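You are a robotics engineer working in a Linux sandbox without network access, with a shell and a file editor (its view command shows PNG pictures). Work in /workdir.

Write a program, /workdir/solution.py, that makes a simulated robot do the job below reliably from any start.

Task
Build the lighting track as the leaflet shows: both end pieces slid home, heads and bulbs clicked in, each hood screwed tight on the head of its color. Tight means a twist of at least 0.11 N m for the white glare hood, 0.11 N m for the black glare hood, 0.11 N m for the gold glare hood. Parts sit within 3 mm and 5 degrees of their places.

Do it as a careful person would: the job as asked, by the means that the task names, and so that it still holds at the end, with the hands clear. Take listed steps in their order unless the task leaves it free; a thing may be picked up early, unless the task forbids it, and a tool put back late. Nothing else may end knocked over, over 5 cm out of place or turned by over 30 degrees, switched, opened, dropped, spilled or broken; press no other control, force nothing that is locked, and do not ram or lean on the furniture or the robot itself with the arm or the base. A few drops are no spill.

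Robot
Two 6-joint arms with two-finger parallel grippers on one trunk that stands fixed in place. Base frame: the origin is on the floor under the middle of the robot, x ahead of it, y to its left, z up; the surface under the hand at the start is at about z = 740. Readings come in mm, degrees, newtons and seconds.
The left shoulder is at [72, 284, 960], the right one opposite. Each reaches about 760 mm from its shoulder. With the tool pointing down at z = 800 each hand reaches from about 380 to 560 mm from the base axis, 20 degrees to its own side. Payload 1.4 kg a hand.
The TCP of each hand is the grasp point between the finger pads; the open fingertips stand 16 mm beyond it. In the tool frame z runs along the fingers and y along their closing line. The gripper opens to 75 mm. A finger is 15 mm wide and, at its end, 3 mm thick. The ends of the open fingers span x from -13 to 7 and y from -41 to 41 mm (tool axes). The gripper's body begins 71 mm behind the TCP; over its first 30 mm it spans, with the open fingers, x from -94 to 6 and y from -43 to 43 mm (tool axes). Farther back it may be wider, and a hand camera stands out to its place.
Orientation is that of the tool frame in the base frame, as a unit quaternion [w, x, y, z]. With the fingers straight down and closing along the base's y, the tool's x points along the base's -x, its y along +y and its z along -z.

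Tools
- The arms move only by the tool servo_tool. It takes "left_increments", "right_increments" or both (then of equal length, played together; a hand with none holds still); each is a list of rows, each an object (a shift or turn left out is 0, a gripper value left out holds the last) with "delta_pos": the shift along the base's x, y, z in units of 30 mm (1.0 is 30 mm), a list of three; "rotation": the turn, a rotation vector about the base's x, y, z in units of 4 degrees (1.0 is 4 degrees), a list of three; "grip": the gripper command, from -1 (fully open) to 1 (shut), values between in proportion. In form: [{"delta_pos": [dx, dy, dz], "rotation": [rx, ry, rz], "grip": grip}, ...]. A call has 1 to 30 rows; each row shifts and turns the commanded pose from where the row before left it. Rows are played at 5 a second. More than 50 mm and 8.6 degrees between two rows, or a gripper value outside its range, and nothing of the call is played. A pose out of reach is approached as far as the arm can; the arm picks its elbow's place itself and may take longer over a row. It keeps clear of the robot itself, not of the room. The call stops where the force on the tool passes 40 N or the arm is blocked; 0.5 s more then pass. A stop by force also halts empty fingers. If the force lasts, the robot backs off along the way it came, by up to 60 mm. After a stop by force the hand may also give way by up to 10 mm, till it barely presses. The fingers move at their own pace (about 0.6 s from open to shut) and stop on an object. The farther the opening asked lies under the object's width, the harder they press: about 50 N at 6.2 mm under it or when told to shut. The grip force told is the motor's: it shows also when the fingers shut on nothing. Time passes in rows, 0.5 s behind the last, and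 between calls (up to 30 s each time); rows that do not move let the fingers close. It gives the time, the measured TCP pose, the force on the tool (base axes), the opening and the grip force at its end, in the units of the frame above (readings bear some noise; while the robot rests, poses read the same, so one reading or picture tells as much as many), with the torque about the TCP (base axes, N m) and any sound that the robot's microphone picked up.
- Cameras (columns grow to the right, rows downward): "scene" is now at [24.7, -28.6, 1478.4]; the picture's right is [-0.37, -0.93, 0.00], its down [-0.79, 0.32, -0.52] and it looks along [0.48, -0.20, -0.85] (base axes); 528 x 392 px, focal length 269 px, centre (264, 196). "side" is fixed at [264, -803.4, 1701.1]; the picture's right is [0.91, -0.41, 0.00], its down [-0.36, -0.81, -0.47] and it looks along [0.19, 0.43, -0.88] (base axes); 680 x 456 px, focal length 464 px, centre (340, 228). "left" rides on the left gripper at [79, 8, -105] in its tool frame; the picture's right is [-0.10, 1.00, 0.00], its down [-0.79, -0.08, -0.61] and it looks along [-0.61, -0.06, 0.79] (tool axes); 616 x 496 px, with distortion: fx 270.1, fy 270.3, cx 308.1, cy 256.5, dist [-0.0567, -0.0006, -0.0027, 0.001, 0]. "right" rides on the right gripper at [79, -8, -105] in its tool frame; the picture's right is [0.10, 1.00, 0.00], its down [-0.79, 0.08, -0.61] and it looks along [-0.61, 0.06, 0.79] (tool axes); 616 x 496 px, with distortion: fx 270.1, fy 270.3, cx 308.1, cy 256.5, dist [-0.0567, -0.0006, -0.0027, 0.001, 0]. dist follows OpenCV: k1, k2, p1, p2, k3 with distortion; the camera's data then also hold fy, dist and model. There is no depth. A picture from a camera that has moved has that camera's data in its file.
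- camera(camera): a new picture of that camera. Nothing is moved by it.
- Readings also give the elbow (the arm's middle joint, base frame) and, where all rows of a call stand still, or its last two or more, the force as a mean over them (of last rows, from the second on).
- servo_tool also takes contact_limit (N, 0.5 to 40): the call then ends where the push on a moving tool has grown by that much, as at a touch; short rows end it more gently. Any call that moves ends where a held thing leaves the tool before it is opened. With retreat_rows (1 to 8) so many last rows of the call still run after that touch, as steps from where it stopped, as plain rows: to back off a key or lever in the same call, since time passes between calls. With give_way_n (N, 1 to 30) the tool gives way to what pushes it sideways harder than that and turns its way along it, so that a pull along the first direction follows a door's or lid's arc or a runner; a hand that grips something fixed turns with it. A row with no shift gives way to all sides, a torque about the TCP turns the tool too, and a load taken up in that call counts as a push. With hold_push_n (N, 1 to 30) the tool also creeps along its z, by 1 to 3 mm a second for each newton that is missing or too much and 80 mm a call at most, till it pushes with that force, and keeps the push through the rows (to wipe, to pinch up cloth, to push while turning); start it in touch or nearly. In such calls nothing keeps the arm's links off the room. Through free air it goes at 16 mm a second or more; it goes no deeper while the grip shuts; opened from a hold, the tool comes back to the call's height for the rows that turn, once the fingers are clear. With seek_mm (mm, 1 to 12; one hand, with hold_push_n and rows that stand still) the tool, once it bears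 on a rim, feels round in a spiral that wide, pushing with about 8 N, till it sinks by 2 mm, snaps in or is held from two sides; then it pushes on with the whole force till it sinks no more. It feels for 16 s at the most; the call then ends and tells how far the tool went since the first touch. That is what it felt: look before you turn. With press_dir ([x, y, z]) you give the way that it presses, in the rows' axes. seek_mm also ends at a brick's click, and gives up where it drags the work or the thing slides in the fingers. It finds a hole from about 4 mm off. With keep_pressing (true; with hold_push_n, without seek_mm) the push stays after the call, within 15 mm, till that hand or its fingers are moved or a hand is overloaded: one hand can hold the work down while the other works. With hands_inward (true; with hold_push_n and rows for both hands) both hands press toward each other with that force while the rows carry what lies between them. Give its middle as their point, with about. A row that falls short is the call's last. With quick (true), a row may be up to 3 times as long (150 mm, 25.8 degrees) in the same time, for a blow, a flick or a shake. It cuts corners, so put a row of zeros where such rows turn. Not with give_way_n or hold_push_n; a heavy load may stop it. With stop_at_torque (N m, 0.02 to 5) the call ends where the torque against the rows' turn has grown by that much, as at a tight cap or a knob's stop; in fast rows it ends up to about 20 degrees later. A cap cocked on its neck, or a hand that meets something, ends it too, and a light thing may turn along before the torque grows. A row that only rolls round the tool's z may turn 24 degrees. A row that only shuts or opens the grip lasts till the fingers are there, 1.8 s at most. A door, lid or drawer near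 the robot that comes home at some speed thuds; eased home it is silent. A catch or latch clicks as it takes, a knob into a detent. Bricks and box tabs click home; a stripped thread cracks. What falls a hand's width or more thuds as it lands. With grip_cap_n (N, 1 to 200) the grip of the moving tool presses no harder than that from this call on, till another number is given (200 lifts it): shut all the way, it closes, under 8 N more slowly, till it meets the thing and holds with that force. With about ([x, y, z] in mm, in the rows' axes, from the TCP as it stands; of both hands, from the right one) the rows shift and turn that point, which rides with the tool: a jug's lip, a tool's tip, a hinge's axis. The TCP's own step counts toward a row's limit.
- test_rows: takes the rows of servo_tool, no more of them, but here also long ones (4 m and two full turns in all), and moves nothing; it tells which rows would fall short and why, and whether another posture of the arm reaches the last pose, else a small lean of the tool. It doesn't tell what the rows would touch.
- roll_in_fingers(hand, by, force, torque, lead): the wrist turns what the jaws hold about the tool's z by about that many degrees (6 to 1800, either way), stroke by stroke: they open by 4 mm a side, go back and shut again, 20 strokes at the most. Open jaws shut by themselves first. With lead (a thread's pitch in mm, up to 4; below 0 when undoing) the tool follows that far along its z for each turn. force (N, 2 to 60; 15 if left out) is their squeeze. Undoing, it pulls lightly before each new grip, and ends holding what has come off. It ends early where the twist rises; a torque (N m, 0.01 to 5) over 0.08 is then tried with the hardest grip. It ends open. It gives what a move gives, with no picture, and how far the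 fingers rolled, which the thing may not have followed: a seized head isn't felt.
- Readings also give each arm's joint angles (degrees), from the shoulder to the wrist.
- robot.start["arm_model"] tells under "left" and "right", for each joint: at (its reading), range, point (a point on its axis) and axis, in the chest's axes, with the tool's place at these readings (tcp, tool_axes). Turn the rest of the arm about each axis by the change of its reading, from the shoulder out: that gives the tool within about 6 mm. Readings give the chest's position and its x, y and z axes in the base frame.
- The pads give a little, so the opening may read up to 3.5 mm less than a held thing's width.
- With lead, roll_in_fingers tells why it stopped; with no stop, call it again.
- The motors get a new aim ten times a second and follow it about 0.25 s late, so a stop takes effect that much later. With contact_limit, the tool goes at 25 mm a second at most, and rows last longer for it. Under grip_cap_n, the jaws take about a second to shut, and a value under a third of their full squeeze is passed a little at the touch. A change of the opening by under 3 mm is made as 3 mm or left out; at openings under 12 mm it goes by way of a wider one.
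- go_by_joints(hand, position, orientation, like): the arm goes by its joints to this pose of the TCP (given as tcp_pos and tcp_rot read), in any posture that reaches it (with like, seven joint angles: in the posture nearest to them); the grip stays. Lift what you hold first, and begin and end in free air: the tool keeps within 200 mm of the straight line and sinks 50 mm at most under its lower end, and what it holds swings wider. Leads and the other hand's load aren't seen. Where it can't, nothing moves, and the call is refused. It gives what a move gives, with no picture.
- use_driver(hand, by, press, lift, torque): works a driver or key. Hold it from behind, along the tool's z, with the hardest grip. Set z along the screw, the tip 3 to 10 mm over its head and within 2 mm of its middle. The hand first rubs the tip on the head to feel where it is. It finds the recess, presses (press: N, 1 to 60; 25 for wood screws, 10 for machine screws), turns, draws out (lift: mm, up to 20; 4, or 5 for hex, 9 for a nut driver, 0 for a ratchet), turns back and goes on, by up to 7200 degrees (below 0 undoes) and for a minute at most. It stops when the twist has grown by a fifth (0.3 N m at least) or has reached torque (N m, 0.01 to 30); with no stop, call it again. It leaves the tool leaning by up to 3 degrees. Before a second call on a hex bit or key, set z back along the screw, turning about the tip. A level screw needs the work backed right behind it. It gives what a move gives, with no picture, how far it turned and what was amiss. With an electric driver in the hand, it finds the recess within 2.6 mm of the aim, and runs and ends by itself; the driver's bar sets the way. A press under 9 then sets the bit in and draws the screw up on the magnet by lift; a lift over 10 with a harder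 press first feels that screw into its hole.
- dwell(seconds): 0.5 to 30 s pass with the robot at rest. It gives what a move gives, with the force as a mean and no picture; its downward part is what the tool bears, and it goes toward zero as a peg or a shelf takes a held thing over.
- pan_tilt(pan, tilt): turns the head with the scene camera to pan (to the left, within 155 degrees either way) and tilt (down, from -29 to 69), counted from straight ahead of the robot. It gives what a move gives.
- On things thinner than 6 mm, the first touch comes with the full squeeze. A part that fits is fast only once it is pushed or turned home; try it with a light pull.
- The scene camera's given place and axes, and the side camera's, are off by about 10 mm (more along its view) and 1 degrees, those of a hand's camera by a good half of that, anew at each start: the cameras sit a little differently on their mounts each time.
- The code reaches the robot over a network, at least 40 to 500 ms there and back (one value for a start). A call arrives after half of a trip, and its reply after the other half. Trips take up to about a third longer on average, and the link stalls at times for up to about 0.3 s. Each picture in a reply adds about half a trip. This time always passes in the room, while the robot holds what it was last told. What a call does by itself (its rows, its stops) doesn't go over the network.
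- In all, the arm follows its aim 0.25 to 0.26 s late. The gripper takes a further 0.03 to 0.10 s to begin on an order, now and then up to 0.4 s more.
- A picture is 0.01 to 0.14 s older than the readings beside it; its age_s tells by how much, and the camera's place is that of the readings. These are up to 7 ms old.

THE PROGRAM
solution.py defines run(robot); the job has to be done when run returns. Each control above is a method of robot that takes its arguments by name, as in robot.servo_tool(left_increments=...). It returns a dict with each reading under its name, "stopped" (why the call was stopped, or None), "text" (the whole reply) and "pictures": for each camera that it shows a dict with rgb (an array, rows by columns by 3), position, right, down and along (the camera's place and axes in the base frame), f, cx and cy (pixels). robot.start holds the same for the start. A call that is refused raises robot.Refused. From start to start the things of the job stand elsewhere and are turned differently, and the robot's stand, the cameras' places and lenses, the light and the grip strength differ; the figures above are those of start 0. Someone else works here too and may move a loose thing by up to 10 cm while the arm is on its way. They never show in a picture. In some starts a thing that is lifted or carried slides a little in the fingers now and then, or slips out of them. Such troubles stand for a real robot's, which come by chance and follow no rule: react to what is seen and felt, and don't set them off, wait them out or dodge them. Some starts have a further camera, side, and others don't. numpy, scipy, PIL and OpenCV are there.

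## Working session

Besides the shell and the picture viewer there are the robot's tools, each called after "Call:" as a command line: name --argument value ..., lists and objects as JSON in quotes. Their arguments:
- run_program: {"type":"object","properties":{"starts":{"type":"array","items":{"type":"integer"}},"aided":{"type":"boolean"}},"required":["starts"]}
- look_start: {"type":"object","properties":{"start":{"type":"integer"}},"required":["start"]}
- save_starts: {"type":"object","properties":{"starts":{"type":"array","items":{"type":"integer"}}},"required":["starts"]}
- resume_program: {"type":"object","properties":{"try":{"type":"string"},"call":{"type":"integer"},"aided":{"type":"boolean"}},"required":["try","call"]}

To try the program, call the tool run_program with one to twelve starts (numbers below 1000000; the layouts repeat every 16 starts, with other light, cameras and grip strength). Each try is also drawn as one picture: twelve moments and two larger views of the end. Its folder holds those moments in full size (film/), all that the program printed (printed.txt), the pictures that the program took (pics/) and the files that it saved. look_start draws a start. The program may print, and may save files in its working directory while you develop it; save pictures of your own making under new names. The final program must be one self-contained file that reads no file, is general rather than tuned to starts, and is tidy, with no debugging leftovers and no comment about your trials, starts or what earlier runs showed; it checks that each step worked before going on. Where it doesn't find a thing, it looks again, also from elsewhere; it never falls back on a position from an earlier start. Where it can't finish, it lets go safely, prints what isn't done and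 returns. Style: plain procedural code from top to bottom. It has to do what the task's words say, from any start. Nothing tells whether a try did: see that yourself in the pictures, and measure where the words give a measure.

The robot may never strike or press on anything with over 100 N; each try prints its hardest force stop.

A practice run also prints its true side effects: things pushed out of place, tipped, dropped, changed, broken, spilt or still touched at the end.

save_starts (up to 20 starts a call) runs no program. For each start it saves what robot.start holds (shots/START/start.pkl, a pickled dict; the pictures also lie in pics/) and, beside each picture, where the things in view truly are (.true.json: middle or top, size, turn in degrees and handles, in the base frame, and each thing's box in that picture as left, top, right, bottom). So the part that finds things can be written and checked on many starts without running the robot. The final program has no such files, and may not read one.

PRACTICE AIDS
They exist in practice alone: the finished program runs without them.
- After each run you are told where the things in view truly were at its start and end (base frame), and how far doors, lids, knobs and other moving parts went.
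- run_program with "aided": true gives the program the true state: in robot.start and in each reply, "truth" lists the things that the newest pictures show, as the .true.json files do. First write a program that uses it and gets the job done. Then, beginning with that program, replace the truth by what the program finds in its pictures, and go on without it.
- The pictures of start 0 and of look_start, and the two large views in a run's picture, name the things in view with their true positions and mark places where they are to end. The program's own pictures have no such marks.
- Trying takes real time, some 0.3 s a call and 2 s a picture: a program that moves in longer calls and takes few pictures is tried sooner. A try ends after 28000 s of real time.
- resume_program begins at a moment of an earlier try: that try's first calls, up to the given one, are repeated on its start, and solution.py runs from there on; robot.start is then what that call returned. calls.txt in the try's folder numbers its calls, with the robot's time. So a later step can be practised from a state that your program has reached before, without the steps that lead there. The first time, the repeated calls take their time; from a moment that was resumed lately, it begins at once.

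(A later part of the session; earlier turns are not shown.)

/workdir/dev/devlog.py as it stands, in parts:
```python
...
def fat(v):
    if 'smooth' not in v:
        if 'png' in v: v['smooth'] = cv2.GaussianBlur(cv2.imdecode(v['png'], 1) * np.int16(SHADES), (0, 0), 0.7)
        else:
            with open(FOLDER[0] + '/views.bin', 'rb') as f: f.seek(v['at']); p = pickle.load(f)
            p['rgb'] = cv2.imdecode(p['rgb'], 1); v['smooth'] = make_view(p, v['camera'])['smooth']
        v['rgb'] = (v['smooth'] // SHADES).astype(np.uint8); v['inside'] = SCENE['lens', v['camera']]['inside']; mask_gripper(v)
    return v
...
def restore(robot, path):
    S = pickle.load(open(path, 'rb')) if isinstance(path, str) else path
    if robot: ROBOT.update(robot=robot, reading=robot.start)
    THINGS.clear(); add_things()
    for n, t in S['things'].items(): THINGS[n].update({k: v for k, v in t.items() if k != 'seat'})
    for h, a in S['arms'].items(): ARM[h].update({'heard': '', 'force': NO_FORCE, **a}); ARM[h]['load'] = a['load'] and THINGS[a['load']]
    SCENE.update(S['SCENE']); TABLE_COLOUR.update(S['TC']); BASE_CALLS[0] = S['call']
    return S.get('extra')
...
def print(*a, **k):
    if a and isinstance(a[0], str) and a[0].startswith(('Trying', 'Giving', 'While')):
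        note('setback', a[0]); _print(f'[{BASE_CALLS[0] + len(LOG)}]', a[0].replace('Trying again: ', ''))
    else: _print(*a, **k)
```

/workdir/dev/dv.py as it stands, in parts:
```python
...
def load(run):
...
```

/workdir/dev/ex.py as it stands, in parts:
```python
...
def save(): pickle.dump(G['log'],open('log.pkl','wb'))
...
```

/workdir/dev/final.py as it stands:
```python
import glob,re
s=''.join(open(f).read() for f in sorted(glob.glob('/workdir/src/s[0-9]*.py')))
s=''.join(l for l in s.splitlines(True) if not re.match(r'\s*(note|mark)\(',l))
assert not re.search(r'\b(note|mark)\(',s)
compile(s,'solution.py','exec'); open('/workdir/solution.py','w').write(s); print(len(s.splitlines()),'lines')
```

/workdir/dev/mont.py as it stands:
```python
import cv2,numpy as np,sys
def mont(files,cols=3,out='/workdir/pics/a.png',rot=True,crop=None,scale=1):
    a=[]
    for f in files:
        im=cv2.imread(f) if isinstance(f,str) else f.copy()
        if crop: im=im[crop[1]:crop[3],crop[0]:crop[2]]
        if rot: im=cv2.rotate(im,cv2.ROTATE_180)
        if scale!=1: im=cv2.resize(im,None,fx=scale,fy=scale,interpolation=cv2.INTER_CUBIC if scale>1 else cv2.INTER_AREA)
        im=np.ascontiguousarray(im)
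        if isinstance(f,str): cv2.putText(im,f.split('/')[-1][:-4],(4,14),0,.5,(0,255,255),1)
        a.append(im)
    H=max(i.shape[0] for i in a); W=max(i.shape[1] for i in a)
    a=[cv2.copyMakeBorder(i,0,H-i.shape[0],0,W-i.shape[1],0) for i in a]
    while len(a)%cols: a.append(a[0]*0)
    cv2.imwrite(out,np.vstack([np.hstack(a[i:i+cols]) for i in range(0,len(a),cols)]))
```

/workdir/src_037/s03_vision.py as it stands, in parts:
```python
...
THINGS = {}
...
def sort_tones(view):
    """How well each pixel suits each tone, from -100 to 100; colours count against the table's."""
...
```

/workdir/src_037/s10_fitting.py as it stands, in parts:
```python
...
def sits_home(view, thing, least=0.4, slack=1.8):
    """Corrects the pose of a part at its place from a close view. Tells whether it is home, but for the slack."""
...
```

```bash
cd /workdir; export OMP_NUM_THREADS=1; cat > dev/t107.py <<'E'
import pickle,glob,numpy as np
np.set_printoptions(precision=1,suppress=True,linewidth=190)
for run,c in (('034_start79','white'),('032_start48','gold'),('032_start54','black'),('034_start60','gold'),('033_start62','black')):
    D=pickle.load(open(f'/workdir/runs/{run}/log.pkl','rb')); name=None
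    notes={}
    for n in D['notes']:
        notes.setdefault(n[0],[]).append(n)
    last=None; print(run,c)
    for i,(nm,arg,rep) in enumerate(D['log']):
        tr=rep.get('truth') or []
        g=lambda s:next((t for t in tr if t['name']==s),None)
        hd,he=g(c+' glare hood'),g(c+' track head')
        if he and he['centre'][2]>800 and he['centre'][2]<808:
            s=(he['centre'],he['tilt'],hd and hd['centre'][2]<875 and hd['centre'][2]>860 and hd['centre'])
            if s!=last: print(' ',i,nm,s,[(n[1],np.round(n[2:4],2) if n[1]=='twist' else '') for n in notes.get(i+1,[])][:2])
            last=s
E
python dev/t107.py | cut -c1-170 | head -150
```

```text
034_start79 white
  238 servo_tool ([461.0, 431.0, 806.0], 1, False) [('press', '')]
  383 servo_tool ([461.0, 431.0, 806.0], 0, False) [('press', '')]
  386 servo_tool ([461.0, 431.0, 805.0], 0, False) [('press', '')]
  388 servo_tool ([461.0, 431.0, 806.0], 0, False) []
  486 servo_tool ([461.0, 431.0, 806.0], 0, [460.0, 430.0, 873.0]) [('press', '')]
  487 servo_tool ([462.0, 431.0, 806.0], 1, [462.0, 430.0, 873.0]) [('press', '')]
  488 servo_tool ([461.0, 431.0, 806.0], 0, [461.0, 431.0, 870.0]) [('press', '')]
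  489 servo_tool ([461.0, 431.0, 805.0], 0, [461.0, 431.0, 870.0]) [('press', '')]
  490 servo_tool ([461.0, 431.0, 806.0], 0, [461.0, 431.0, 870.0]) []
  504 servo_tool ([461.0, 431.0, 806.0], 0, [462.0, 431.0, 870.0]) [('press', '')]
  505 servo_tool ([461.0, 431.0, 806.0], 1, [462.0, 431.0, 870.0]) [('twist', array([40. ,  0.1]))]
  506 servo_tool ([461.0, 431.0, 806.0], 0, [462.0, 431.0, 869.0]) [('twist', array([75. ,  0.1]))]
  507 servo_tool ([461.0, 431.0, 806.0], 0, [462.0, 431.0, 870.0]) []
  511 servo_tool ([461.0, 431.0, 806.0], 0, [460.0, 431.0, 870.0]) []
  512 servo_tool ([461.0, 431.0, 806.0], 0, [461.0, 431.0, 869.0]) [('twist', array([115. ,   0.1]))]
  513 servo_tool ([461.0, 431.0, 806.0], 1, [461.0, 431.0, 869.0]) [('twist', array([155. ,   0.1]))]
  514 servo_tool ([461.0, 431.0, 806.0], 1, [461.0, 432.0, 869.0]) [('twist', array([195. ,   0.1]))]
  515 servo_tool ([461.0, 431.0, 806.0], 1, [462.0, 432.0, 869.0]) [('twist', array([225. ,   0.1]))]
  521 servo_tool ([461.0, 431.0, 806.0], 1, [461.0, 432.0, 869.0]) []
  522 servo_tool ([461.0, 431.0, 806.0], 1, [462.0, 432.0, 869.0]) [('twist', array([265. ,   0.1]))]
  523 servo_tool ([461.0, 431.0, 806.0], 1, [461.0, 432.0, 869.0]) [('twist', array([305. ,   0.1]))]
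  524 servo_tool ([461.0, 431.0, 806.0], 1, [462.0, 432.0, 869.0]) [('twist', array([345. ,   0.1]))]
  525 servo_tool ([461.0, 431.0, 806.0], 1, [462.0, 431.0, 869.0]) [('twist', array([375. ,   0.1]))]
  526 servo_tool ([462.0, 431.0, 806.0], 1, [463.0, 431.0, 869.0]) []
  530 servo_tool ([461.0, 431.0, 806.0], 1, [461.0, 431.0, 868.0]) []
  531 servo_tool ([461.0, 431.0, 806.0], 1, [461.0, 432.0, 868.0]) [('twist', array([415. ,   0.1]))]
  532 servo_tool ([461.0, 431.0, 806.0], 1, [462.0, 431.0, 868.0]) [('twist', array([455. ,   0.1]))]
  533 servo_tool ([461.0, 431.0, 806.0], 0, [461.0, 431.0, 868.0]) [('twist', array([495. ,   0.1]))]
  534 servo_tool ([461.0, 431.0, 806.0], 1, [462.0, 431.0, 868.0]) [('twist', array([525. ,   0.1]))]
  535 servo_tool ([462.0, 431.0, 806.0], 1, [462.0, 431.0, 868.0]) []
  538 servo_tool ([461.0, 431.0, 806.0], 0, [461.0, 431.0, 868.0]) []
  540 servo_tool ([461.0, 431.0, 806.0], 0, [461.0, 431.0, 867.0]) [('twist', array([605. ,   0.1]))]
  543 servo_tool ([461.0, 430.0, 806.0], 1, [460.0, 430.0, 867.0]) []
  544 servo_tool ([461.0, 431.0, 806.0], 0, [460.0, 431.0, 867.0]) []
  548 servo_tool ([461.0, 430.0, 806.0], 0, [460.0, 430.0, 867.0]) []
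  549 servo_tool ([461.0, 431.0, 806.0], 1, [460.0, 431.0, 867.0]) [('twist', array([715. ,   0.1]))]
  550 servo_tool ([461.0, 431.0, 806.0], 1, [461.0, 431.0, 867.0]) [('twist', array([755. ,   0.1]))]
  551 servo_tool ([461.0, 431.0, 806.0], 1, [461.0, 432.0, 867.0]) [('twist', array([795.,   0.]))]
  552 servo_tool ([461.0, 431.0, 806.0], 1, [462.0, 432.0, 867.0]) [('twist', array([825. ,   0.1]))]
  558 servo_tool ([462.0, 431.0, 806.0], 1, [462.0, 432.0, 867.0]) [('twist', array([865. ,   0.1]))]
  559 servo_tool ([461.0, 431.0, 806.0], 1, [462.0, 432.0, 866.0]) [('twist', array([905.,   0.]))]
  560 servo_tool ([461.0, 431.0, 806.0], 1, [462.0, 431.0, 866.0]) [('twist', array([945.,   0.]))]
  561 servo_tool ([461.0, 431.0, 806.0], 0, [462.0, 431.0, 866.0]) [('twist', array([975. ,   0.1]))]
  562 servo_tool ([462.0, 431.0, 806.0], 1, [462.0, 431.0, 866.0]) []
  563 servo_tool ([460.0, 430.0, 806.0], 1, [459.0, 430.0, 866.0]) []
  568 servo_tool ([461.0, 430.0, 806.0], 0, [460.0, 430.0, 866.0]) []
  569 servo_tool ([460.0, 431.0, 806.0], 1, [459.0, 431.0, 866.0]) [('twist', array([1015.,    0.]))]
  570 servo_tool ([460.0, 431.0, 806.0], 1, [460.0, 431.0, 866.0]) [('twist', array([1023. ,    0.1]))]
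  572 servo_tool ([461.0, 431.0, 806.0], 1, [460.0, 431.0, 866.0]) [('twist', array([1039. ,    0.1]))]
  573 servo_tool ([461.0, 431.0, 806.0], 1, [460.0, 432.0, 866.0]) [('twist', array([1047. ,    0.1]))]
  576 servo_tool ([461.0, 431.0, 806.0], 1, [461.0, 432.0, 866.0]) [('twist', array([1071. ,    0.1]))]
  581 servo_tool ([461.0, 431.0, 806.0], 1, [461.0, 433.0, 866.0]) [('twist', array([1094.5,    0.2]))]
  585 servo_tool ([461.0, 431.0, 806.0], 1, [461.0, 432.0, 866.0]) []
  586 servo_tool ([461.0, 431.0, 806.0], 1, [462.0, 433.0, 866.0]) []
  587 servo_tool ([461.0, 431.0, 806.0], 1, [462.0, 432.0, 866.0]) []
032_start48 gold
  372 servo_tool ([461.0, -390.0, 806.0], 1, False) [('press', '')]
  504 servo_tool ([460.0, -389.0, 806.0], 1, False) [('tap', '')]
  506 servo_tool ([461.0, -390.0, 806.0], 1, False) [('press', '')]
  507 servo_tool ([461.0, -390.0, 805.0], 0, False) [('press', '')]
  510 servo_tool ([461.0, -390.0, 806.0], 0, False) []
  511 servo_tool ([463.0, -390.0, 806.0], 2, False) []
  809 servo_tool ([462.0, -389.0, 806.0], 2, False) [('tap', '')]
  819 servo_tool ([462.0, -390.0, 806.0], 2, False) [('tap', '')]
  843 servo_tool ([463.0, -390.0, 806.0], 2, False) [('press', ''), ('setback', '')]
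  845 servo_tool ([462.0, -390.0, 806.0], 2, False) []
  882 servo_tool ([463.0, -390.0, 806.0], 2, False) [('tap', '')]
  883 servo_tool ([462.0, -390.0, 806.0], 2, False) []
  890 servo_tool ([463.0, -390.0, 806.0], 2, False) [('tap', '')]
  891 servo_tool ([462.0, -390.0, 806.0], 2, False) []
  906 servo_tool ([461.0, -389.0, 806.0], 1, False) [('press', '')]
  908 servo_tool ([460.0, -389.0, 806.0], 1, [461.0, -389.0, 874.0]) [('press', '')]
  909 servo_tool ([461.0, -390.0, 806.0], 0, [461.0, -390.0, 869.0]) [('twist', array([40.,  0.]))]
  910 servo_tool ([461.0, -390.0, 806.0], 0, [461.0, -389.0, 869.0]) [('twist', array([75. ,  0.1]))]
  911 servo_tool ([461.0, -389.0, 806.0], 0, [460.0, -389.0, 869.0]) []
  912 servo_tool ([461.0, -390.0, 806.0], 0, [460.0, -390.0, 869.0]) []
  915 servo_tool ([461.0, -390.0, 806.0], 0, [462.0, -390.0, 869.0]) []
  916 servo_tool ([461.0, -389.0, 806.0], 0, [461.0, -389.0, 869.0]) [('twist', array([115. ,   0.1]))]
  917 servo_tool ([461.0, -389.0, 806.0], 0, [462.0, -389.0, 869.0]) [('twist', array([155. ,   0.1]))]
  919 servo_tool ([461.0, -389.0, 806.0], 1, [462.0, -389.0, 869.0]) [('twist', array([225. ,   0.1]))]
  920 servo_tool ([462.0, -390.0, 806.0], 1, [463.0, -390.0, 869.0]) []
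  927 servo_tool ([461.0, -389.0, 806.0], 1, [462.0, -389.0, 869.0]) []
  928 servo_tool ([461.0, -390.0, 806.0], 0, [462.0, -390.0, 869.0]) [('twist', array([265. ,   0.1]))]
  929 servo_tool ([461.0, -390.0, 806.0], 0, [461.0, -390.0, 869.0]) [('twist', array([305. ,   0.1]))]
  930 servo_tool ([461.0, -390.0, 806.0], 0, [460.0, -390.0, 868.0]) [('twist', array([345. ,   0.1]))]
  931 servo_tool ([461.0, -389.0, 806.0], 1, [460.0, -389.0, 868.0]) [('twist', array([375. ,   0.1]))]
  932 servo_tool ([460.0, -389.0, 806.0], 1, [459.0, -389.0, 868.0]) []
  935 servo_tool ([461.0, -390.0, 806.0], 0, [460.0, -390.0, 868.0]) []
  936 servo_tool ([461.0, -389.0, 806.0], 1, [460.0, -389.0, 868.0]) [('twist', array([415. ,   0.1]))]
  937 servo_tool ([461.0, -389.0, 806.0], 1, [461.0, -388.0, 868.0]) [('twist', array([455. ,   0.1]))]
  938 servo_tool ([461.0, -389.0, 806.0], 1, [462.0, -389.0, 868.0]) [('twist', array([495. ,   0.1]))]
  939 servo_tool ([462.0, -389.0, 806.0], 1, [463.0, -389.0, 868.0]) [('twist', array([525. ,   0.1]))]
  943 servo_tool ([462.0, -389.0, 806.0], 1, [462.0, -389.0, 868.0]) []
  944 servo_tool ([462.0, -390.0, 806.0], 1, [463.0, -390.0, 868.0]) [('twist', array([565. ,   0.1]))]
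  946 servo_tool ([461.0, -390.0, 806.0], 1, [462.0, -390.0, 867.0]) [('twist', array([645. ,   0.1]))]
  947 servo_tool ([461.0, -390.0, 806.0], 0, [461.0, -390.0, 867.0]) [('twist', array([675. ,   0.1]))]
  948 servo_tool ([462.0, -390.0, 806.0], 1, [463.0, -390.0, 867.0]) []
  954 servo_tool ([461.0, -390.0, 806.0], 0, [462.0, -389.0, 867.0]) [('twist', array([715. ,   0.1]))]
  955 servo_tool ([461.0, -390.0, 806.0], 0, [462.0, -390.0, 867.0]) [('twist', array([755. ,   0.1]))]
  956 servo_tool ([461.0, -390.0, 806.0], 0, [461.0, -390.0, 866.0]) [('twist', array([795. ,   0.1]))]
  963 servo_tool ([461.0, -390.0, 806.0], 0, [462.0, -390.0, 866.0]) []
  964 servo_tool ([461.0, -390.0, 806.0], 0, [462.0, -389.0, 866.0]) [('twist', array([865. ,   0.1]))]
  965 servo_tool ([461.0, -390.0, 806.0], 0, [461.0, -390.0, 866.0]) [('twist', array([905. ,   0.1]))]
  968 servo_tool ([461.0, -390.0, 806.0], 1, [462.0, -390.0, 866.0]) []
  969 servo_tool ([461.0, -390.0, 806.0], 0, [462.0, -390.0, 866.0]) []
  971 servo_tool ([461.0, -390.0, 806.0], 1, [462.0, -390.0, 866.0]) []
  972 servo_tool ([462.0, -390.0, 806.0], 1, [462.0, -389.0, 866.0]) [('twist', array([1015. ,    0.1]))]
  973 servo_tool ([461.0, -390.0, 806.0], 1, [462.0, -389.0, 866.0]) [('twist', array([1023. ,    0.1]))]
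  975 servo_tool ([461.0, -389.0, 806.0], 1, [462.0, -389.0, 865.0]) [('twist', array([1039. ,    0.1]))]
  976 servo_tool ([461.0, -390.0, 806.0], 0, [462.0, -390.0, 865.0]) [('twist', array([1047. ,    0.1]))]
  977 servo_tool ([461.0, -390.0, 806.0], 1, [462.0, -390.0, 865.0]) [('twist', array([1055. ,    0.1]))]
  984 servo_tool ([461.0, -390.0, 806.0], 0, [462.0, -390.0, 865.0]) [('twist', array([1089. ,    0.6]))]
  986 servo_tool ([462.0, -390.0, 806.0], 1, [463.0, -390.0, 865.0]) []
  1001 servo_tool ([461.0, -390.0, 806.0], 1, [462.0, -390.0, 865.0]) [('press', '')]
  1002 servo_tool ([461.0, -390.0, 806.0], 0, [461.0, -390.0, 865.0]) [('press', '')]
  1010 servo_tool ([461.0, -390.0, 806.0], 0, [461.0, -389.0, 865.0]) []
  1011 servo_tool ([461.0, -390.0, 806.0], 0, [462.0, -390.0, 865.0]) []
032_start54 black
  215 servo_tool ([459.0, -28.0, 807.0], 3, False) [('press', '')]
  216 servo_tool ([459.0, -29.0, 807.0], 3, False) []
  358 servo_tool ([459.0, -30.0, 807.0], 3, False) [('tap', '')]
  359 servo_tool ([461.0, -29.0, 806.0], 0, False) [('press', '')]
  360 servo_tool ([461.0, -29.0, 806.0], 1, False) [('press', '')]
  361 servo_tool ([461.0, -29.0, 806.0], 0, False) [('press', '')]
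  362 servo_tool ([461.0, -29.0, 805.0], 0, False) [('press', '')]
  365 servo_tool ([461.0, -29.0, 806.0], 0, False) []
  570 servo_tool ([461.0, -29.0, 806.0], 0, [461.0, -31.0, 873.0]) [('press', '')]
  571 servo_tool ([461.0, -29.0, 806.0], 0, [461.0, -30.0, 873.0]) [('press', '')]
  573 servo_tool ([461.0, -29.0, 806.0], 0, [461.0, -29.0, 870.0]) [('twist', array([40. ,  0.1]))]
  574 servo_tool ([461.0, -29.0, 806.0], 0, [461.0, -29.0, 869.0]) [('twist', array([80. ,  0.1]))]
  575 servo_tool ([461.0, -29.0, 806.0], 1, [462.0, -29.0, 869.0]) [('twist', array([120. ,   0.1]))]
  577 servo_tool ([462.0, -29.0, 806.0], 1, [463.0, -28.0, 870.0]) []
  578 servo_tool ([462.0, -29.0, 806.0], 1, [462.0, -28.0, 870.0]) []
  583 servo_tool ([461.0, -29.0, 806.0], 0, [461.0, -29.0, 870.0]) []
  584 servo_tool ([461.0, -29.0, 806.0], 0, [461.0, -29.0, 869.0]) [('twist', array([165. ,   0.1]))]
  585 servo_tool ([461.0, -29.0, 806.0], 1, [462.0, -29.0, 869.0]) [('twist', array([205. ,   0.1]))]
  586 servo_tool ([462.0, -29.0, 806.0], 1, [462.0, -29.0, 869.0]) [('twist', array([245.,   0.]))]
  587 servo_tool ([462.0, -29.0, 806.0], 1, [463.0, -30.0, 869.0]) [('twist', array([275. ,   0.1]))]
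  588 servo_tool ([462.0, -29.0, 806.0], 1, [463.0, -29.0, 869.0]) []
  591 servo_tool ([461.0, -30.0, 806.0], 0, [460.0, -30.0, 869.0]) []
  592 servo_tool ([461.0, -30.0, 806.0], 0, [461.0, -30.0, 868.0]) [('twist', array([315.,   0.]))]
  593 servo_tool ([461.0, -29.0, 806.0], 0, [461.0, -30.0, 868.0]) [('twist', array([355. ,   0.1]))]
  594 servo_tool ([461.0, -29.0, 806.0], 0, [461.0, -29.0, 868.0]) [('twist', array([395. ,   0.1]))]
  595 servo_tool ([461.0, -29.0, 806.0], 0, [462.0, -29.0, 868.0]) [('twist', array([425. ,   0.1]))]
  596 servo_tool ([461.0, -29.0, 806.0], 0, [461.0, -29.0, 868.0]) []
  599 servo_tool ([461.0, -29.0, 806.0], 0, [461.0, -30.0, 868.0]) []
  601 servo_tool ([461.0, -30.0, 806.0], 0, [461.0, -30.0, 868.0]) [('twist', array([505. ,   0.1]))]
  602 servo_tool ([461.0, -30.0, 806.0], 0, [461.0, -30.0, 867.0]) [('twist', array([545. ,   0.1]))]
  604 servo_tool ([461.0, -30.0, 806.0], 0, [460.0, -30.0, 867.0]) []Exception ignored on flushing sys.stdout:
BrokenPipeError: [Errno 32] Broken pipe
```

```bash
cd /workdir; export OMP_NUM_THREADS=1; cat dev/lib.py | head -60; cat > dev/t108.py <<'E'
exec(open('/workdir/dev/lib.py').read())
import glob
rows=[]
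for f in sorted(glob.glob('/workdir/runs/03[34]_start*/log.pkl')):
    D=pickle.load(open(f,'rb')); name=None; FOLDER[0]=f[:-8]
    restore(None,D['state'])
    for n in D['notes']:
        if n[1]=='leg': name=n[2]
        if n[1]=='seat' and 'hood' in (name or ''):
            v=next((v for v in D['views'] if v['call']==n[0]),None)
            tr=D['log'][n[0]-1][2].get('truth') or []
            c=name.split()[0]
            g=lambda s:next((t for t in tr if s in t['name']),None)
            hd,feed=g(c+' glare hood'),g('power feed')
            if not(v and hd) or hd['centre'][2]<860: continue
            allt=[t for e in D['log'] for t in (e[2].get('truth') or []) if 'track' in t['name'] and 'head' not in t['name']]
            tc=np.array(allt[-1]['centre']); ideal=tc[:2]+[0,{'white':110,'black':0,'gold':-110}[c]]
            true=np.array(hd['centre'][:2])-ideal
            for k,(T,fitted) in v['poses'].items(): THINGS[k].update(T=T,fitted=fitted)
            fat(v); sort_tones(v); t=THINGS[name]; out=[]
            for only in (0,1):
                t['T']=v['poses'][name][0]
                keep={k:x['fitted'] for k,x in THINGS.items()}
                if only:
                    for x in THINGS.values(): x['fitted']=False
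                NOTES.clear(); sits_home(v,t); out+=list(NOTES[-1][4][:2])
                for k,x in THINGS.items(): x['fitted']=keep[k]
            rows.append([*true,*out])
R=np.array(rows); print(len(R)); np.save('/workdir/dev/t108.npy',R)
for k,nm in ((2,'mixed'),(4,'track')):
    for a in (0,1):
        p=np.polyfit(R[:,a],R[:,k+a],1); print(nm,a,p.round(2),np.std(R[:,k+a]-np.polyval(p,R[:,a])).round(2))
    print(np.percentile(np.hypot(R[:,k],R[:,k+1]),[50,75,90,95,100]))
print(np.percentile(np.hypot(R[:,0],R[:,1]),[50,75,90,95,100]))
print(R[np.argsort(-np.hypot(R[:,0],R[:,1]))[:10]])
E
time python dev/t108.py
```

```text
import pickle,sys,time,glob,json
sys.path.insert(0,'/workdir/dev')
for _f in sorted(glob.glob('/workdir/src/s[0-9]*.py')): exec(compile(open(_f).read(),_f,'exec'))
from mont import mont
np.set_printoptions(precision=2,suppress=True,linewidth=170)
def reset():
    THINGS.clear(); TABLE_COLOUR.clear()
    for h in HANDS: ARM[h].update(errors=np.zeros(24),covariance=np.diag(ERROR_SPREAD**2),sightings=[],fingers=None)
def old_views(run):
    log=pickle.load(open(f'/workdir/runs/{run}/log.pkl','rb')); V=[]; last=None
    for name,kw,rep in log:
        if 'left_tcp_pos' in rep: last=rep
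        if name=='camera':
            h=kw['camera']; v=make_view(rep['pictures'][h],h); v['truth']=rep.get('truth'); v['rep']=last
            if h in HANDS: v.update(q=np.delete(last[h+'_joint angles'],2),width=last[h+'_width'])
            V.append(v)
    return V,log
def draw(v,things,scale=1.5,gain=1.4,others=None):
    im=cv2.resize(np.clip(v['rgb'][...,::-1]*gain,0,255).astype(np.uint8),None,fx=scale,fy=scale,interpolation=cv2.INTER_CUBIC)
    for t in things:
        e=visible_edges(v,t['model'],t['T'],[o for o in things if o is not t])
        for p in e['pixels']: cv2.circle(im,tuple(np.round(((p+.5)*scale-.5)*8).astype(int)),5,(0,255,0),-1,cv2.LINE_AA,3)
    return im
def load_survey(run):
    D=pickle.load(open(f'/workdir/runs/{run}/log.pkl','rb')); E=D['extra']; reset()
    ARM.update(E['ARM']); THINGS.update(E['THINGS']); SCENE.update(E['SCENE']); TABLE_COLOUR.update(E['TC'])
    for t in THINGS.values(): t['model']=make_model(t['kind'],t['colour'])
    for v in E['views']+[E['head']]: sort_tones(v)
    return E['views'],E['head'],D
def truth_of(D):
    out={}
    for rep in [D['start']]+[r for _,_,r in D['log']]:
        for t in rep.get('truth') or []:
            key=t['name'] if 'spot' not in t['name'] else t['name']+str(round(t['centre'][0]/20))+str(round(t['centre'][1]/20))
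            out[key]=t
    return list(out.values())
def compare(D,verbose=True):
    tr=[t for t in truth_of(D) if 'centre' in t]
    alias=lambda n:{'bulb':'spot bulb'}.get(n[:-2],n.replace(' head',' track head').replace(' hood',' glare hood') if 'block' not in n else n)
    P=[];out=[]
    for t in THINGS.values():
        if t['kind'] in('track',): continue
        c=[u for u in tr if u['name']==alias(t['name'])]
        if t['T'] is None: out.append((t,None)); continue
        if not c: continue
        u=min(c,key=lambda u:length(np.array(u['centre'])-place(t['T']))); out.append((t,u))
        if t['kind']!='leaflet' and length(np.array(u['centre'])-place(t['T']))<60: P.append(np.r_[place(t['T']),u['centre']])
    P=np.array(P); f=lambda p:(apply(shift(p[0],p[1],0)@rz(p[2]),P[:,:3])-P[:,3:])[:,:2].ravel()
    p=least_squares(f,np.zeros(3),loss='soft_l1',f_scale=2).x; F=shift(p[0],p[1],0)@rz(p[2])
    for t,u in out:
        if u is None: print('   MISSING',t['name']); continue
        T=F@t['T']; e=place(T)-u['centre']; tilt=np.degrees(np.arccos(np.clip(T[2,2],-1,1))); yaw=np.degrees(np.arctan2(T[1,0],T[0,0])); d=t.get('dbg',{})
        dy=0 if t['kind'] in ROUND else (yaw-u['yaw']+90)%180-90 if 'block' in t['kind'] else (yaw-u['yaw']+180)%360-180
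        bad=abs(e[1])>15 if t['kind']=='leaflet' else (length(e)>7 or abs(tilt-u["tilt"])>6 or abs(dy)>7)
        if verbose or bad: print('  ','BAD' if bad else '   ',f"{t['name']:11s} e={e.round(1)} tilt {tilt:.0f}/{u['tilt']} dyaw {dy:.0f} sup {d.get('support',0):.2f} pur {d.get('purity',0):.2f} sc {d.get('score',0):.0f}")
    return F
def load_found(s):
    import os
    f=f'/workdir/dev/found{s}.pkl'; V,H,D=load_survey(f'007_start{s}')
    if not os.path.exists(f):Traceback (most recent call last):
  File "/workdir/dev/t108.py", line 17, in <module>
    tc=np.array(allt[-1]['centre']); ideal=tc[:2]+[0,{'white':110,'black':0,'gold':-110}[c]]
                ~~~~^^^^
IndexError: list index out of range

real	0m0.802s
user	0m0.637s
sys	0m0.077s
```

```bash
cd /workdir; export OMP_NUM_THREADS=1; python - <<'E'
import pickle
D=pickle.load(open('/workdir/runs/034_start79/log.pkl','rb'))
names={}
for e in D['log']:
    for t in e[2].get('truth') or []: names[t['name']]=t
for n,t in names.items(): print(t)
E
sed -n 60,100p dev/lib.py
```

```text
{'name': 'power feed', 'centre': [461.0, 530.0, 765.0], 'size': [72.0, 36.0, 26.0], 'yaw': -90.0, 'tilt': 0, 'foot_top_z': [752.0, 778.0]}
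{'name': 'end cap', 'centre': [461.0, 127.0, 765.0], 'size': [38.0, 36.0, 26.0], 'yaw': -90.0, 'tilt': 0, 'foot_top_z': [752.0, 778.0]}
{'name': 'white track head', 'centre': [461.0, 431.0, 806.0], 'size': [62.0, 58.0, 89.0], 'yaw': 89.0, 'tilt': 1, 'foot_top_z': [761.0, 852.0]}
{'name': 'black track head', 'centre': [461.0, 321.0, 806.0], 'size': [62.0, 58.0, 89.0], 'yaw': 89.0, 'tilt': 0, 'foot_top_z': [761.0, 850.0]}
{'name': 'gold track head', 'centre': [461.0, 210.0, 806.0], 'size': [62.0, 58.0, 89.0], 'yaw': 89.0, 'tilt': 0, 'foot_top_z': [761.0, 851.0]}
{'name': 'spot bulb', 'centre': [462.0, 210.0, 844.0], 'size': [50.0, 50.0, 51.0], 'yaw': -70.0, 'tilt': 0, 'foot_top_z': [818.0, 870.0]}
{'name': 'white glare hood', 'centre': [462.0, 432.0, 866.0], 'size': [58.0, 58.0, 46.0], 'yaw': 147.0, 'tilt': 1, 'foot_top_z': [842.0, 890.0]}
{'name': 'black glare hood', 'centre': [462.0, 321.0, 865.0], 'size': [58.0, 58.0, 46.0], 'yaw': 76.0, 'tilt': 0, 'foot_top_z': [842.0, 889.0]}
{'name': 'gold glare hood', 'centre': [462.0, 210.0, 865.0], 'size': [58.0, 58.0, 46.0], 'yaw': 11.0, 'tilt': 0, 'foot_top_z': [842.0, 889.0]}
{'name': 'bulb block', 'centre': [558.0, 185.0, 751.0], 'size': [210.0, 55.0, 22.0], 'yaw': -90.0, 'tilt': 0, 'foot_top_z': [740.0, 762.0]}
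{'name': 'head block', 'centre': [581.0, 606.0, 751.0], 'size': [280.0, 60.0, 22.0], 'yaw': -88.0, 'tilt': 0, 'foot_top_z': [740.0, 762.0]}
{'name': 'leaflet', 'centre': [849.0, 276.0, 873.0], 'size': [420.0, 193.0, 265.0], 'yaw': -87.0, 'tilt': 0, 'foot_top_z': [740.0, 1005.0]}
    if not os.path.exists(f):
        TABLE_COLOUR.clear()
        for v in V: sort_tones(v)
        find_leaflet(V); find_things(V); pickle.dump({n:t['T'] for n,t in THINGS.items()},open(f,'wb'))
    THINGS.clear(); add_things()
    for n,T in pickle.load(open(f,'rb')).items(): THINGS[n]['T']=T
    return V,H,D
ORDER=['power feed','end cap']+[c+' head' for c in COLOURS]+[f'bulb {i}' for i in (1,2,3)]+[c+' hood' for c in COLOURS]
exec(open('/workdir/dev/devlog.py').read()); np.set_printoptions(precision=2,suppress=True,linewidth=170)
def load_run(run):
    D=pickle.load(open(f'/workdir/runs/{run}/log.pkl','rb')); restore(None,D['state']); FOLDER[0]=f'/workdir/runs/{run}'; return D
def at_view(v):
    fat(v)
    for n,(T,f) in v['poses'].items(): THINGS[n].update(T=T,fitted=f)
    for h in HANDS: ARM[h].update(load=None,hold=None)
    if v['load']: ARM[v['camera']].update(load=THINGS[v['load']],hold=v['hold']); THINGS[v['load']]['T']=v['tool']@v['hold']
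    sort_tones(v)
def show(V,cols=4,scale=.75,gain=1.4,overlay=True):
    ims=[]
    for v in V:
        at_view(v); im=draw(v,[t for t in known_things() if t['kind']!='leaflet'] if overlay else [],scale,gain); im=cv2.rotate(im,cv2.ROTATE_180); cv2.putText(im,f"{v['call']} {v['camera']}",(5,18),0,.6,(0,255,255),2); ims.append(im)
    mont(ims,cols,rot=False)
def zoom(v,p,things=(),h=40,s=6,gain=1.3):
    c=project(v,p)[0]; c0=np.round(c).astype(int)-h
    M=np.float32([[s,0,-c0[0]*s+s/2-.5],[0,s,-c0[1]*s+s/2-.5]]); im=cv2.warpAffine(np.clip(v['rgb'][...,::-1]*gain,0,255).astype(np.uint8),M,(2*h*s,2*h*s),flags=cv2.INTER_CUBIC)
    for t in things:
        for q in visible_edges({**v,'clear':v['inside']},t['model'],t['T'],[o for o in things if o is not t])['pixels']: cv2.circle(im,tuple(np.round((q-c0+.5)*s-.5).astype(int)),1,(0,255,0),-1)
    return im
```

```bash
cd /workdir; export OMP_NUM_THREADS=1; python - <<'E'
s=open('dev/t108.py').read()
s=s.replace("if 'track' in t['name'] and 'head' not in t['name']]","if t['name']=='power feed']").replace("{'white':110,'black':0,'gold':-110}","{'white':-99.6,'black':-209.6,'gold':-319.6}")
open('dev/t108.py','w').write(s)
E
time python dev/t108.py
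```

```text
64
mixed 0 [ 0.36 -0.17] 0.47
mixed 1 [0.46 0.19] 0.3
[0.51 0.84 1.18 1.53 1.78]
track 0 [ 0.44 -0.21] 0.61
track 1 [0.94 0.43] 0.72
[0.98 1.41 1.8  2.1  2.41]
[1.08 1.1  1.54 2.04 3.03]
[[-3.   -0.4  -0.79  0.35 -1.8   1.15]
 [ 2.   -1.4  -0.1  -0.49 -0.24 -1.63]
 [-2.    0.6  -1.5   0.38 -0.05  0.66]
 [-2.   -0.4  -1.55 -0.1  -1.79 -0.25]
 [ 2.   -0.4   0.42  0.09  0.44 -0.07]
 [ 1.    1.6  -0.1   1.32 -0.01  1.5 ]
 [ 0.    1.6  -0.02  0.58 -0.11  1.54]
 [ 0.   -1.4  -0.15 -0.28 -0.08 -1.55]
 [ 0.   -1.4  -0.45 -0.99 -0.81 -1.69]
 [ 1.    0.6  -1.07  0.06 -0.94  0.05]]
real	0m28.746s
user	0m28.430s
sys	0m0.506s
```

```bash
cd /workdir; export OMP_NUM_THREADS=1; cat > dev/t109.py <<'E'
import pickle,glob,sys,numpy as np
np.set_printoptions(precision=1,suppress=True,linewidth=190)
rows=[]
for f in sorted(glob.glob(f'/workdir/runs/{sys.argv[1]}_start*/log.pkl')):
    D=pickle.load(open(f,'rb')); name=None
    allt=[t for e in D['log'] for t in (e[2].get('truth') or []) if t['name']=='power feed']; tc=np.array(allt[-1]['centre'])
    tw=None
    for n in D['notes']:
        if n[1]=='leg': name=n[2]; hand=n[3]; tw=None
        if n[1]=='twist': tw=n
        if n[1]=='seat' and 'hood' in (name or '') and tw:
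            c=name.split()[0]; ideal=tc[:2]+[0,{'white':-99.6,'black':-209.6,'gold':-319.6}[c]]; seq=[]
            for i in range(tw[0]-1,n[0]):
                tr=D['log'][i][2].get('truth') or []
                hd=next((t for t in tr if t['name']==c+' glare hood'),None)
                seq.append(np.array(hd['centre'][:2])-ideal if hd else np.full(2,np.nan))
            rows.append((f.split('/')[-2],name,hand,np.array(seq),tw[4],tw[3]))
rows=[r for r in rows if np.abs(r[3]).max()<8]
L=min(len(r[3]) for r in rows); A=np.array([r[3][:L] for r in rows]); print(len(rows),L)
print('rms x',np.sqrt(np.nanmean(A[...,0]**2,0)).round(2).tolist()); print('rms y',np.sqrt(np.nanmean(A[...,1]**2,0)).round(2).tolist())
for r in sorted(rows,key=lambda r:-np.hypot(*r[3][-1]))[:14]: print(*r[:3],'x',r[3][:,0],'y',r[3][:,1],r[4],round(r[5],2))
E
python dev/t109.py '03[234]'
```

```text
94 6
rms x [0.97, 0.83, 1.11, 1.05, 1.05, 1.05]
rms y [0.71, 0.7, 0.69, 0.59, 0.59, 0.59]
034_start75 black hood left x [-2. -2. -3. -3. -3. -3.] y [ 0.6  0.6  0.6 -0.4 -0.4 -0.4] [-1.   0.3 -1.8 -0.1 -0.9  1.6] 0.37
032_start48 gold hood right x [2. 2. 3. 3. 3. 3.] y [-0.4 -0.4 -0.4 -0.4 -0.4 -0.4] [ 1.  -2.9 -1.8 -0.8  0.8  3.4] 0.57
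032_start48 gold hood right x [2. 2. 3. 3. 3. 3. 3. 3.] y [-0.4 -0.4 -0.4 -0.4 -0.4 -0.4 -0.4 -0.4] [ 1.  -2.9 -1.8 -0.8  0.8  3.4] 0.57
033_start71 white hood left x [3. 2. 3. 2. 2. 2.] y [-1.4 -1.4 -1.4 -1.4 -1.4 -1.4] [-0.6 -1.2 -2.   0.   1.   2.5] 0.46
034_start70 gold hood right x [-1. -1. -2. -2. -2. -2.] y [0.6 0.6 0.6 0.6 0.6 0.6] [ 1.5 -0.2 -1.7 -0.6 -0.7  2.1] 0.43
032_start59 black hood left x [1. 0. 1. 2. 2. 2.] y [-0.4 -0.4 -0.4 -0.4 -0.4 -0.4] [ 0.7 -0.4 -1.5 -0.3  0.3  2.4] 0.6
034_start72 white hood left x [-3. -2. -2. -2. -2. -2.] y [-0.4 -0.4 -0.4 -0.4 -0.4 -0.4] [-1.2  1.8 -2.5  0.4 -0.8  3. ] 0.8
032_start48 gold hood right x [1. 1. 2. 2. 2. 2.] y [-0.4  0.6 -0.4 -0.4 -0.4 -0.4] [-0.1 -1.6 -4.9 -0.5  0.6  6.7] 1.24
032_start53 gold hood left x [2. 2. 2. 2. 2. 2.] y [-0.4 -0.4 -0.4 -0.4 -0.4 -0.4] [ 0.9 -1.1 -2.1 -0.4  0.8  3.2] 0.57
033_start63 white hood left x [1. 1. 2. 2. 2. 2.] y [ 0.6  0.6  0.6 -0.4 -0.4 -0.4] [ 3.  -0.7 -1.3 -0.6 -0.1  4. ] 0.71
034_start79 white hood left x [0. 0. 1. 1. 1. 1.] y [2.6 1.6 2.6 1.6 1.6 1.6] [ 1.5 -1.7 -1.2 -0.7 -0.1  3.1] 0.62
032_start54 black hood right x [0. 0. 1. 1. 1. 1.] y [-1.4 -1.4 -1.4 -1.4 -1.4 -1.4] [ 0.4 -2.  -0.4 -0.4 -0.4  2.3] 0.48
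032_start48 black hood right x [1. 0. 1. 1. 1. 1.] y [-1.4 -1.4 -1.4 -1.4 -1.4 -1.4] [-0.7 -1.4 -0.8 -0.5  0.2  3.7] 0.65
033_start64 white hood right x [0. 0. 0. 0. 0. 0.] y [1.6 1.6 1.6 1.6 1.6 1.6] [-1.  -1.2 -2.2 -0.5  0.2  3.9] 0.73
```

```bash
cd /workdir; export OMP_NUM_THREADS=1; cat > dev/t110.py <<'E'
import pickle,glob,sys,numpy as np
np.set_printoptions(precision=1,suppress=True,linewidth=190)
rows=[]
for f in sorted(glob.glob(f'/workdir/runs/{sys.argv[1]}_start*/log.pkl')):
    D=pickle.load(open(f,'rb')); name=None
    allt=[t for e in D['log'] for t in (e[2].get('truth') or []) if t['name']=='power feed']; tc=np.array(allt[-1]['centre'])
    tw=None
    for n in D['notes']:
        if n[1]=='leg': name=n[2]; hand=n[3]; tw=None
        if n[1]=='press': tw=n
        if n[1]=='seat' and 'bulb' in (name or '') and tw:
            ideal=tc[:2]+[0,{'1':-99.6,'2':-209.6,'3':-319.6}[name[-1]]]; seq=[]
            for i in range(tw[0]-1,n[0]):
                tr=D['log'][i][2].get('truth') or []
                hd=next((t for t in tr if t['name']=='spot bulb' and np.hypot(*(np.array(t['centre'][:2])-ideal))<10),None)
                seq.append(np.array(hd['centre'][:2])-ideal if hd else np.full(2,np.nan))
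            rows.append((f.split('/')[-2],name,hand,np.array(seq),tw[3],tw[2]))
L=min(len(r[3]) for r in rows); A=np.array([r[3][:L] for r in rows]); print(len(rows),L)
print('rms x',np.sqrt(np.nanmean(A[...,0]**2,0)).round(2).tolist()); print('rms y',np.sqrt(np.nanmean(A[...,1]**2,0)).round(2).tolist())
for r in sorted(rows,key=lambda r:-np.nan_to_num(np.hypot(*r[3][-1])))[:10]: print(*r[:3],'x',r[3][:,0],'y',r[3][:,1],r[4],round(r[5],2))
E
python dev/t110.py '03[234]'
```

```text
98 5
rms x [0.65, 0.73, 0.78, 0.78, 0.78]
rms y [0.71, 0.69, 0.65, 0.65, 0.65]
032_start48 bulb 3 right x [1. 1. 4. 4. 4.] y [-0.4 -0.4 -0.4 -0.4 -0.4] [-0.6 -1.1 -1.6 -0.6 -0.   0.1] 12
033_start71 bulb 1 left x [2. 2. 2. 2. 2.] y [-1.4 -1.4 -2.4 -2.4 -2.4] [ 0.1 -0.1 -1.8  0.3  0.  -0. ] 15
033_start71 bulb 2 left x [1. 1. 1. 1. 1.] y [-2.4 -2.4 -2.4 -2.4 -2.4] [-1.5  1.  -2.4 -0.  -0.4 -0.1] 15
033_start71 bulb 3 right x [1. 2. 2. 2. 2.] y [-1.4 -1.4 -1.4 -1.4 -1.4] [ 1.   1.5 -0.8  0.2  0.  -0.1] 12
034_start70 bulb 3 right x [-1. -1. -2. -2. -2.] y [0.6 0.6 0.6 0.6 0.6] [-1.4 -0.7 -1.1  0.3  0.1 -0.1] 15
032_start51 bulb 2 right x [-1. -2. -2. -2. -2.] y [-1.4 -0.4 -0.4 -0.4 -0.4] [ 0.9  0.2  1.  -0.6 -0.4  0.4] 18
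034_start72 bulb 3 right x [-2. -2. -2. -2. -2.] y [-0.4 -0.4 -0.4 -0.4 -0.4] [ 0.8 -2.6 -2.8 -0.7 -0.2 -0. ] 18
034_start67 bulb 3 right x [-1. -1. -1. -1. -1.] y [-1.4 -1.4 -1.4 -1.4 -1.4] [-3.1  0.4 -0.9  0.6  0.1 -0.1] 12
034_start75 bulb 3 right x [-1. -1. -1. -1. -1.] y [-1.4 -1.4 -1.4 -1.4 -1.4] [ 0.2  0.  -2.2  0.2  0.2 -0.1] 12
034_start67 bulb 2 right x [-1. -1.  0.  0.  0.] y [-1.4 -1.4 -1.4 -1.4 -1.4] [-0.4 -1.1 -1.8 -0.1 -0.3 -0. ] 12
```

View /workdir/start0/pics/000_side.png

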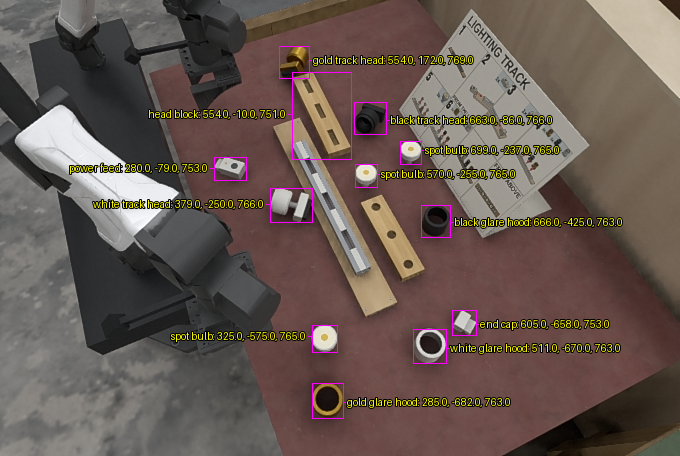

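```bash
cd /workdir; ls start0 start0/pics shots | head -40; ls shots/0/pics 2>/dev/null; python - <<'E'
import json,glob
f=sorted(glob.glob('/workdir/shots/*/pics/*side*.true.json')+glob.glob('/workdir/shots/*/pics/*scene*.true.json'))[0]
print(f); print(open(f).read()[:3000])
E
```

```text
shots:
0
1
10
11
12
13
14
15
2
3
4
5
6
7
8
9

start0:
pics

start0/pics:
000_left.json
000_left.png
000_right.json
000_right.png
000_scene.json
000_scene.png
000_side.json
000_side.png
000_left.json
000_left.png
000_left.true.json
000_right.json
000_right.png
000_right.true.json
000_scene.json
000_scene.png
000_scene.true.json
000_side.json
000_side.png
000_side.true.json
/workdir/shots/0/pics/000_scene.true.json
{"time_s": 0.0, "things": [{"name": "power feed", "centre": [280.0, -79.0, 753.0], "size": [72.0, 36.0, 26.0], "yaw": 136.0, "tilt": 0, "foot_top_z": [740.0, 766.0], "box": [237, 238, 258, 267]}, {"name": "end cap", "centre": [605.0, -658.0, 753.0], "size": [38.0, 36.0, 26.0], "yaw": 122.0, "tilt": 0, "foot_top_z": [740.0, 766.0], "box": [356, 120, 369, 132]}, {"name": "white track head", "centre": [379.0, -250.0, 766.0], "size": [62.0, 58.0, 89.0], "yaw": -128.0, "tilt": 77, "foot_top_z": [726.0, 807.0], "box": [277, 190, 302, 220]}, {"name": "black track head", "centre": [663.0, -86.0, 766.0], "size": [62.0, 58.0, 89.0], "yaw": -49.0, "tilt": 74, "foot_top_z": [725.0, 806.0]}, {"name": "gold track head", "centre": [554.0, 172.0, 769.0], "size": [62.0, 58.0, 89.0], "yaw": 137.0, "tilt": 90, "foot_top_z": [729.0, 809.0], "box": [139, 194, 157, 212]}, {"name": "spot bulb", "centre": [570.0, -255.0, 765.0], "size": [50.0, 50.0, 51.0], "yaw": 7.0, "tilt": 0, "foot_top_z": [740.0, 791.0], "box": [261, 148, 276, 165]}, {"name": "spot bulb", "centre": [699.0, -237.0, 765.0], "size":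 [50.0, 50.0, 51.0], "yaw": 111.0, "tilt": 0, "foot_top_z": [740.0, 791.0], "box": [244, 124, 258, 140]}, {"name": "spot bulb", "centre": [325.0, -575.0, 765.0], "size": [50.0, 50.0, 51.0], "yaw": 64.0, "tilt": 0, "foot_top_z": [740.0, 791.0], "box": [383, 176, 401, 193]}, {"name": "white glare hood", "centre": [511.0, -670.0, 763.0], "size": [58.0, 58.0, 46.0], "yaw": -12.0, "tilt": 0, "foot_top_z": [740.0, 786.0], "box": [371, 129, 392, 149]}, {"name": "black glare hood", "centre": [666.0, -425.0, 763.0], "size": [58.0, 58.0, 46.0], "yaw": -151.0, "tilt": 0, "foot_top_z": [740.0, 786.0], "box": [293, 117, 310, 137]}, {"name": "gold glare hood", "centre": [285.0, -682.0, 763.0], "size": [58.0, 58.0, 46.0], "yaw": -23.0, "tilt": 0, "foot_top_z": [740.0, 786.0], "box": [412, 175, 438, 198]}, {"name": "head block", "centre": [554.0, -10.0, 751.0], "size": [280.0, 60.0, 22.0], "yaw": -93.0, "tilt": 0, "foot_top_z": [740.0, 762.0], "box": [156, 166, 244, 206]}]}
```

```bash
cd /workdir; export OMP_NUM_THREADS=1; cp -r src src_039; python dev/final.py; python dev/unused.py; cp solution.py solution_039.py; grep -n "open(\|pickle\|truth\|import " solution.py; free -m
```

```text
2445 lines
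unused top: ['run']
dups: []
command unused [] undefined ['Setback']
reachable unused [] undefined ['Setback']
check_load unused [] undefined ['Setback']
move_straight unused [] undefined ['Setback']
settle unused [] undefined ['Setback']
travel unused [] undefined ['Setback']
calibrate unused [] undefined ['Setback']
look_further unused [] undefined ['Setback']
begin unused [] undefined ['Setback']
next_leg unused [] undefined ['Setback']
inspect unused [] undefined ['Setback']
reach_for unused [] undefined ['Setback']
take_hold unused [] undefined ['Setback']
check_hold unused [] undefined ['Setback']
line_up unused [] undefined ['Setback']
rest_for unused [] undefined ['Setback']
enter_track unused [] undefined ['Setback']
enter_from_above unused [] undefined ['Setback']
stroke_range unused [] undefined ['Setback']
screw unused [] undefined ['Setback']
fit unused [] undefined ['Setback']
find_again unused [] undefined ['Setback']
advance unused [] undefined ['Setback']
install unused [] undefined ['Setback']
167
7:import cv2
8:import numpy as np
9:from scipy import fft
10:from scipy.optimize import least_squares
11:from scipy.spatial import ConvexHull
12:from scipy.spatial.transform import Rotation
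               total        used        free      shared  buff/cache   available
Mem:            3984         377        2696          13        1168        3606
Swap:              0           0           0
```

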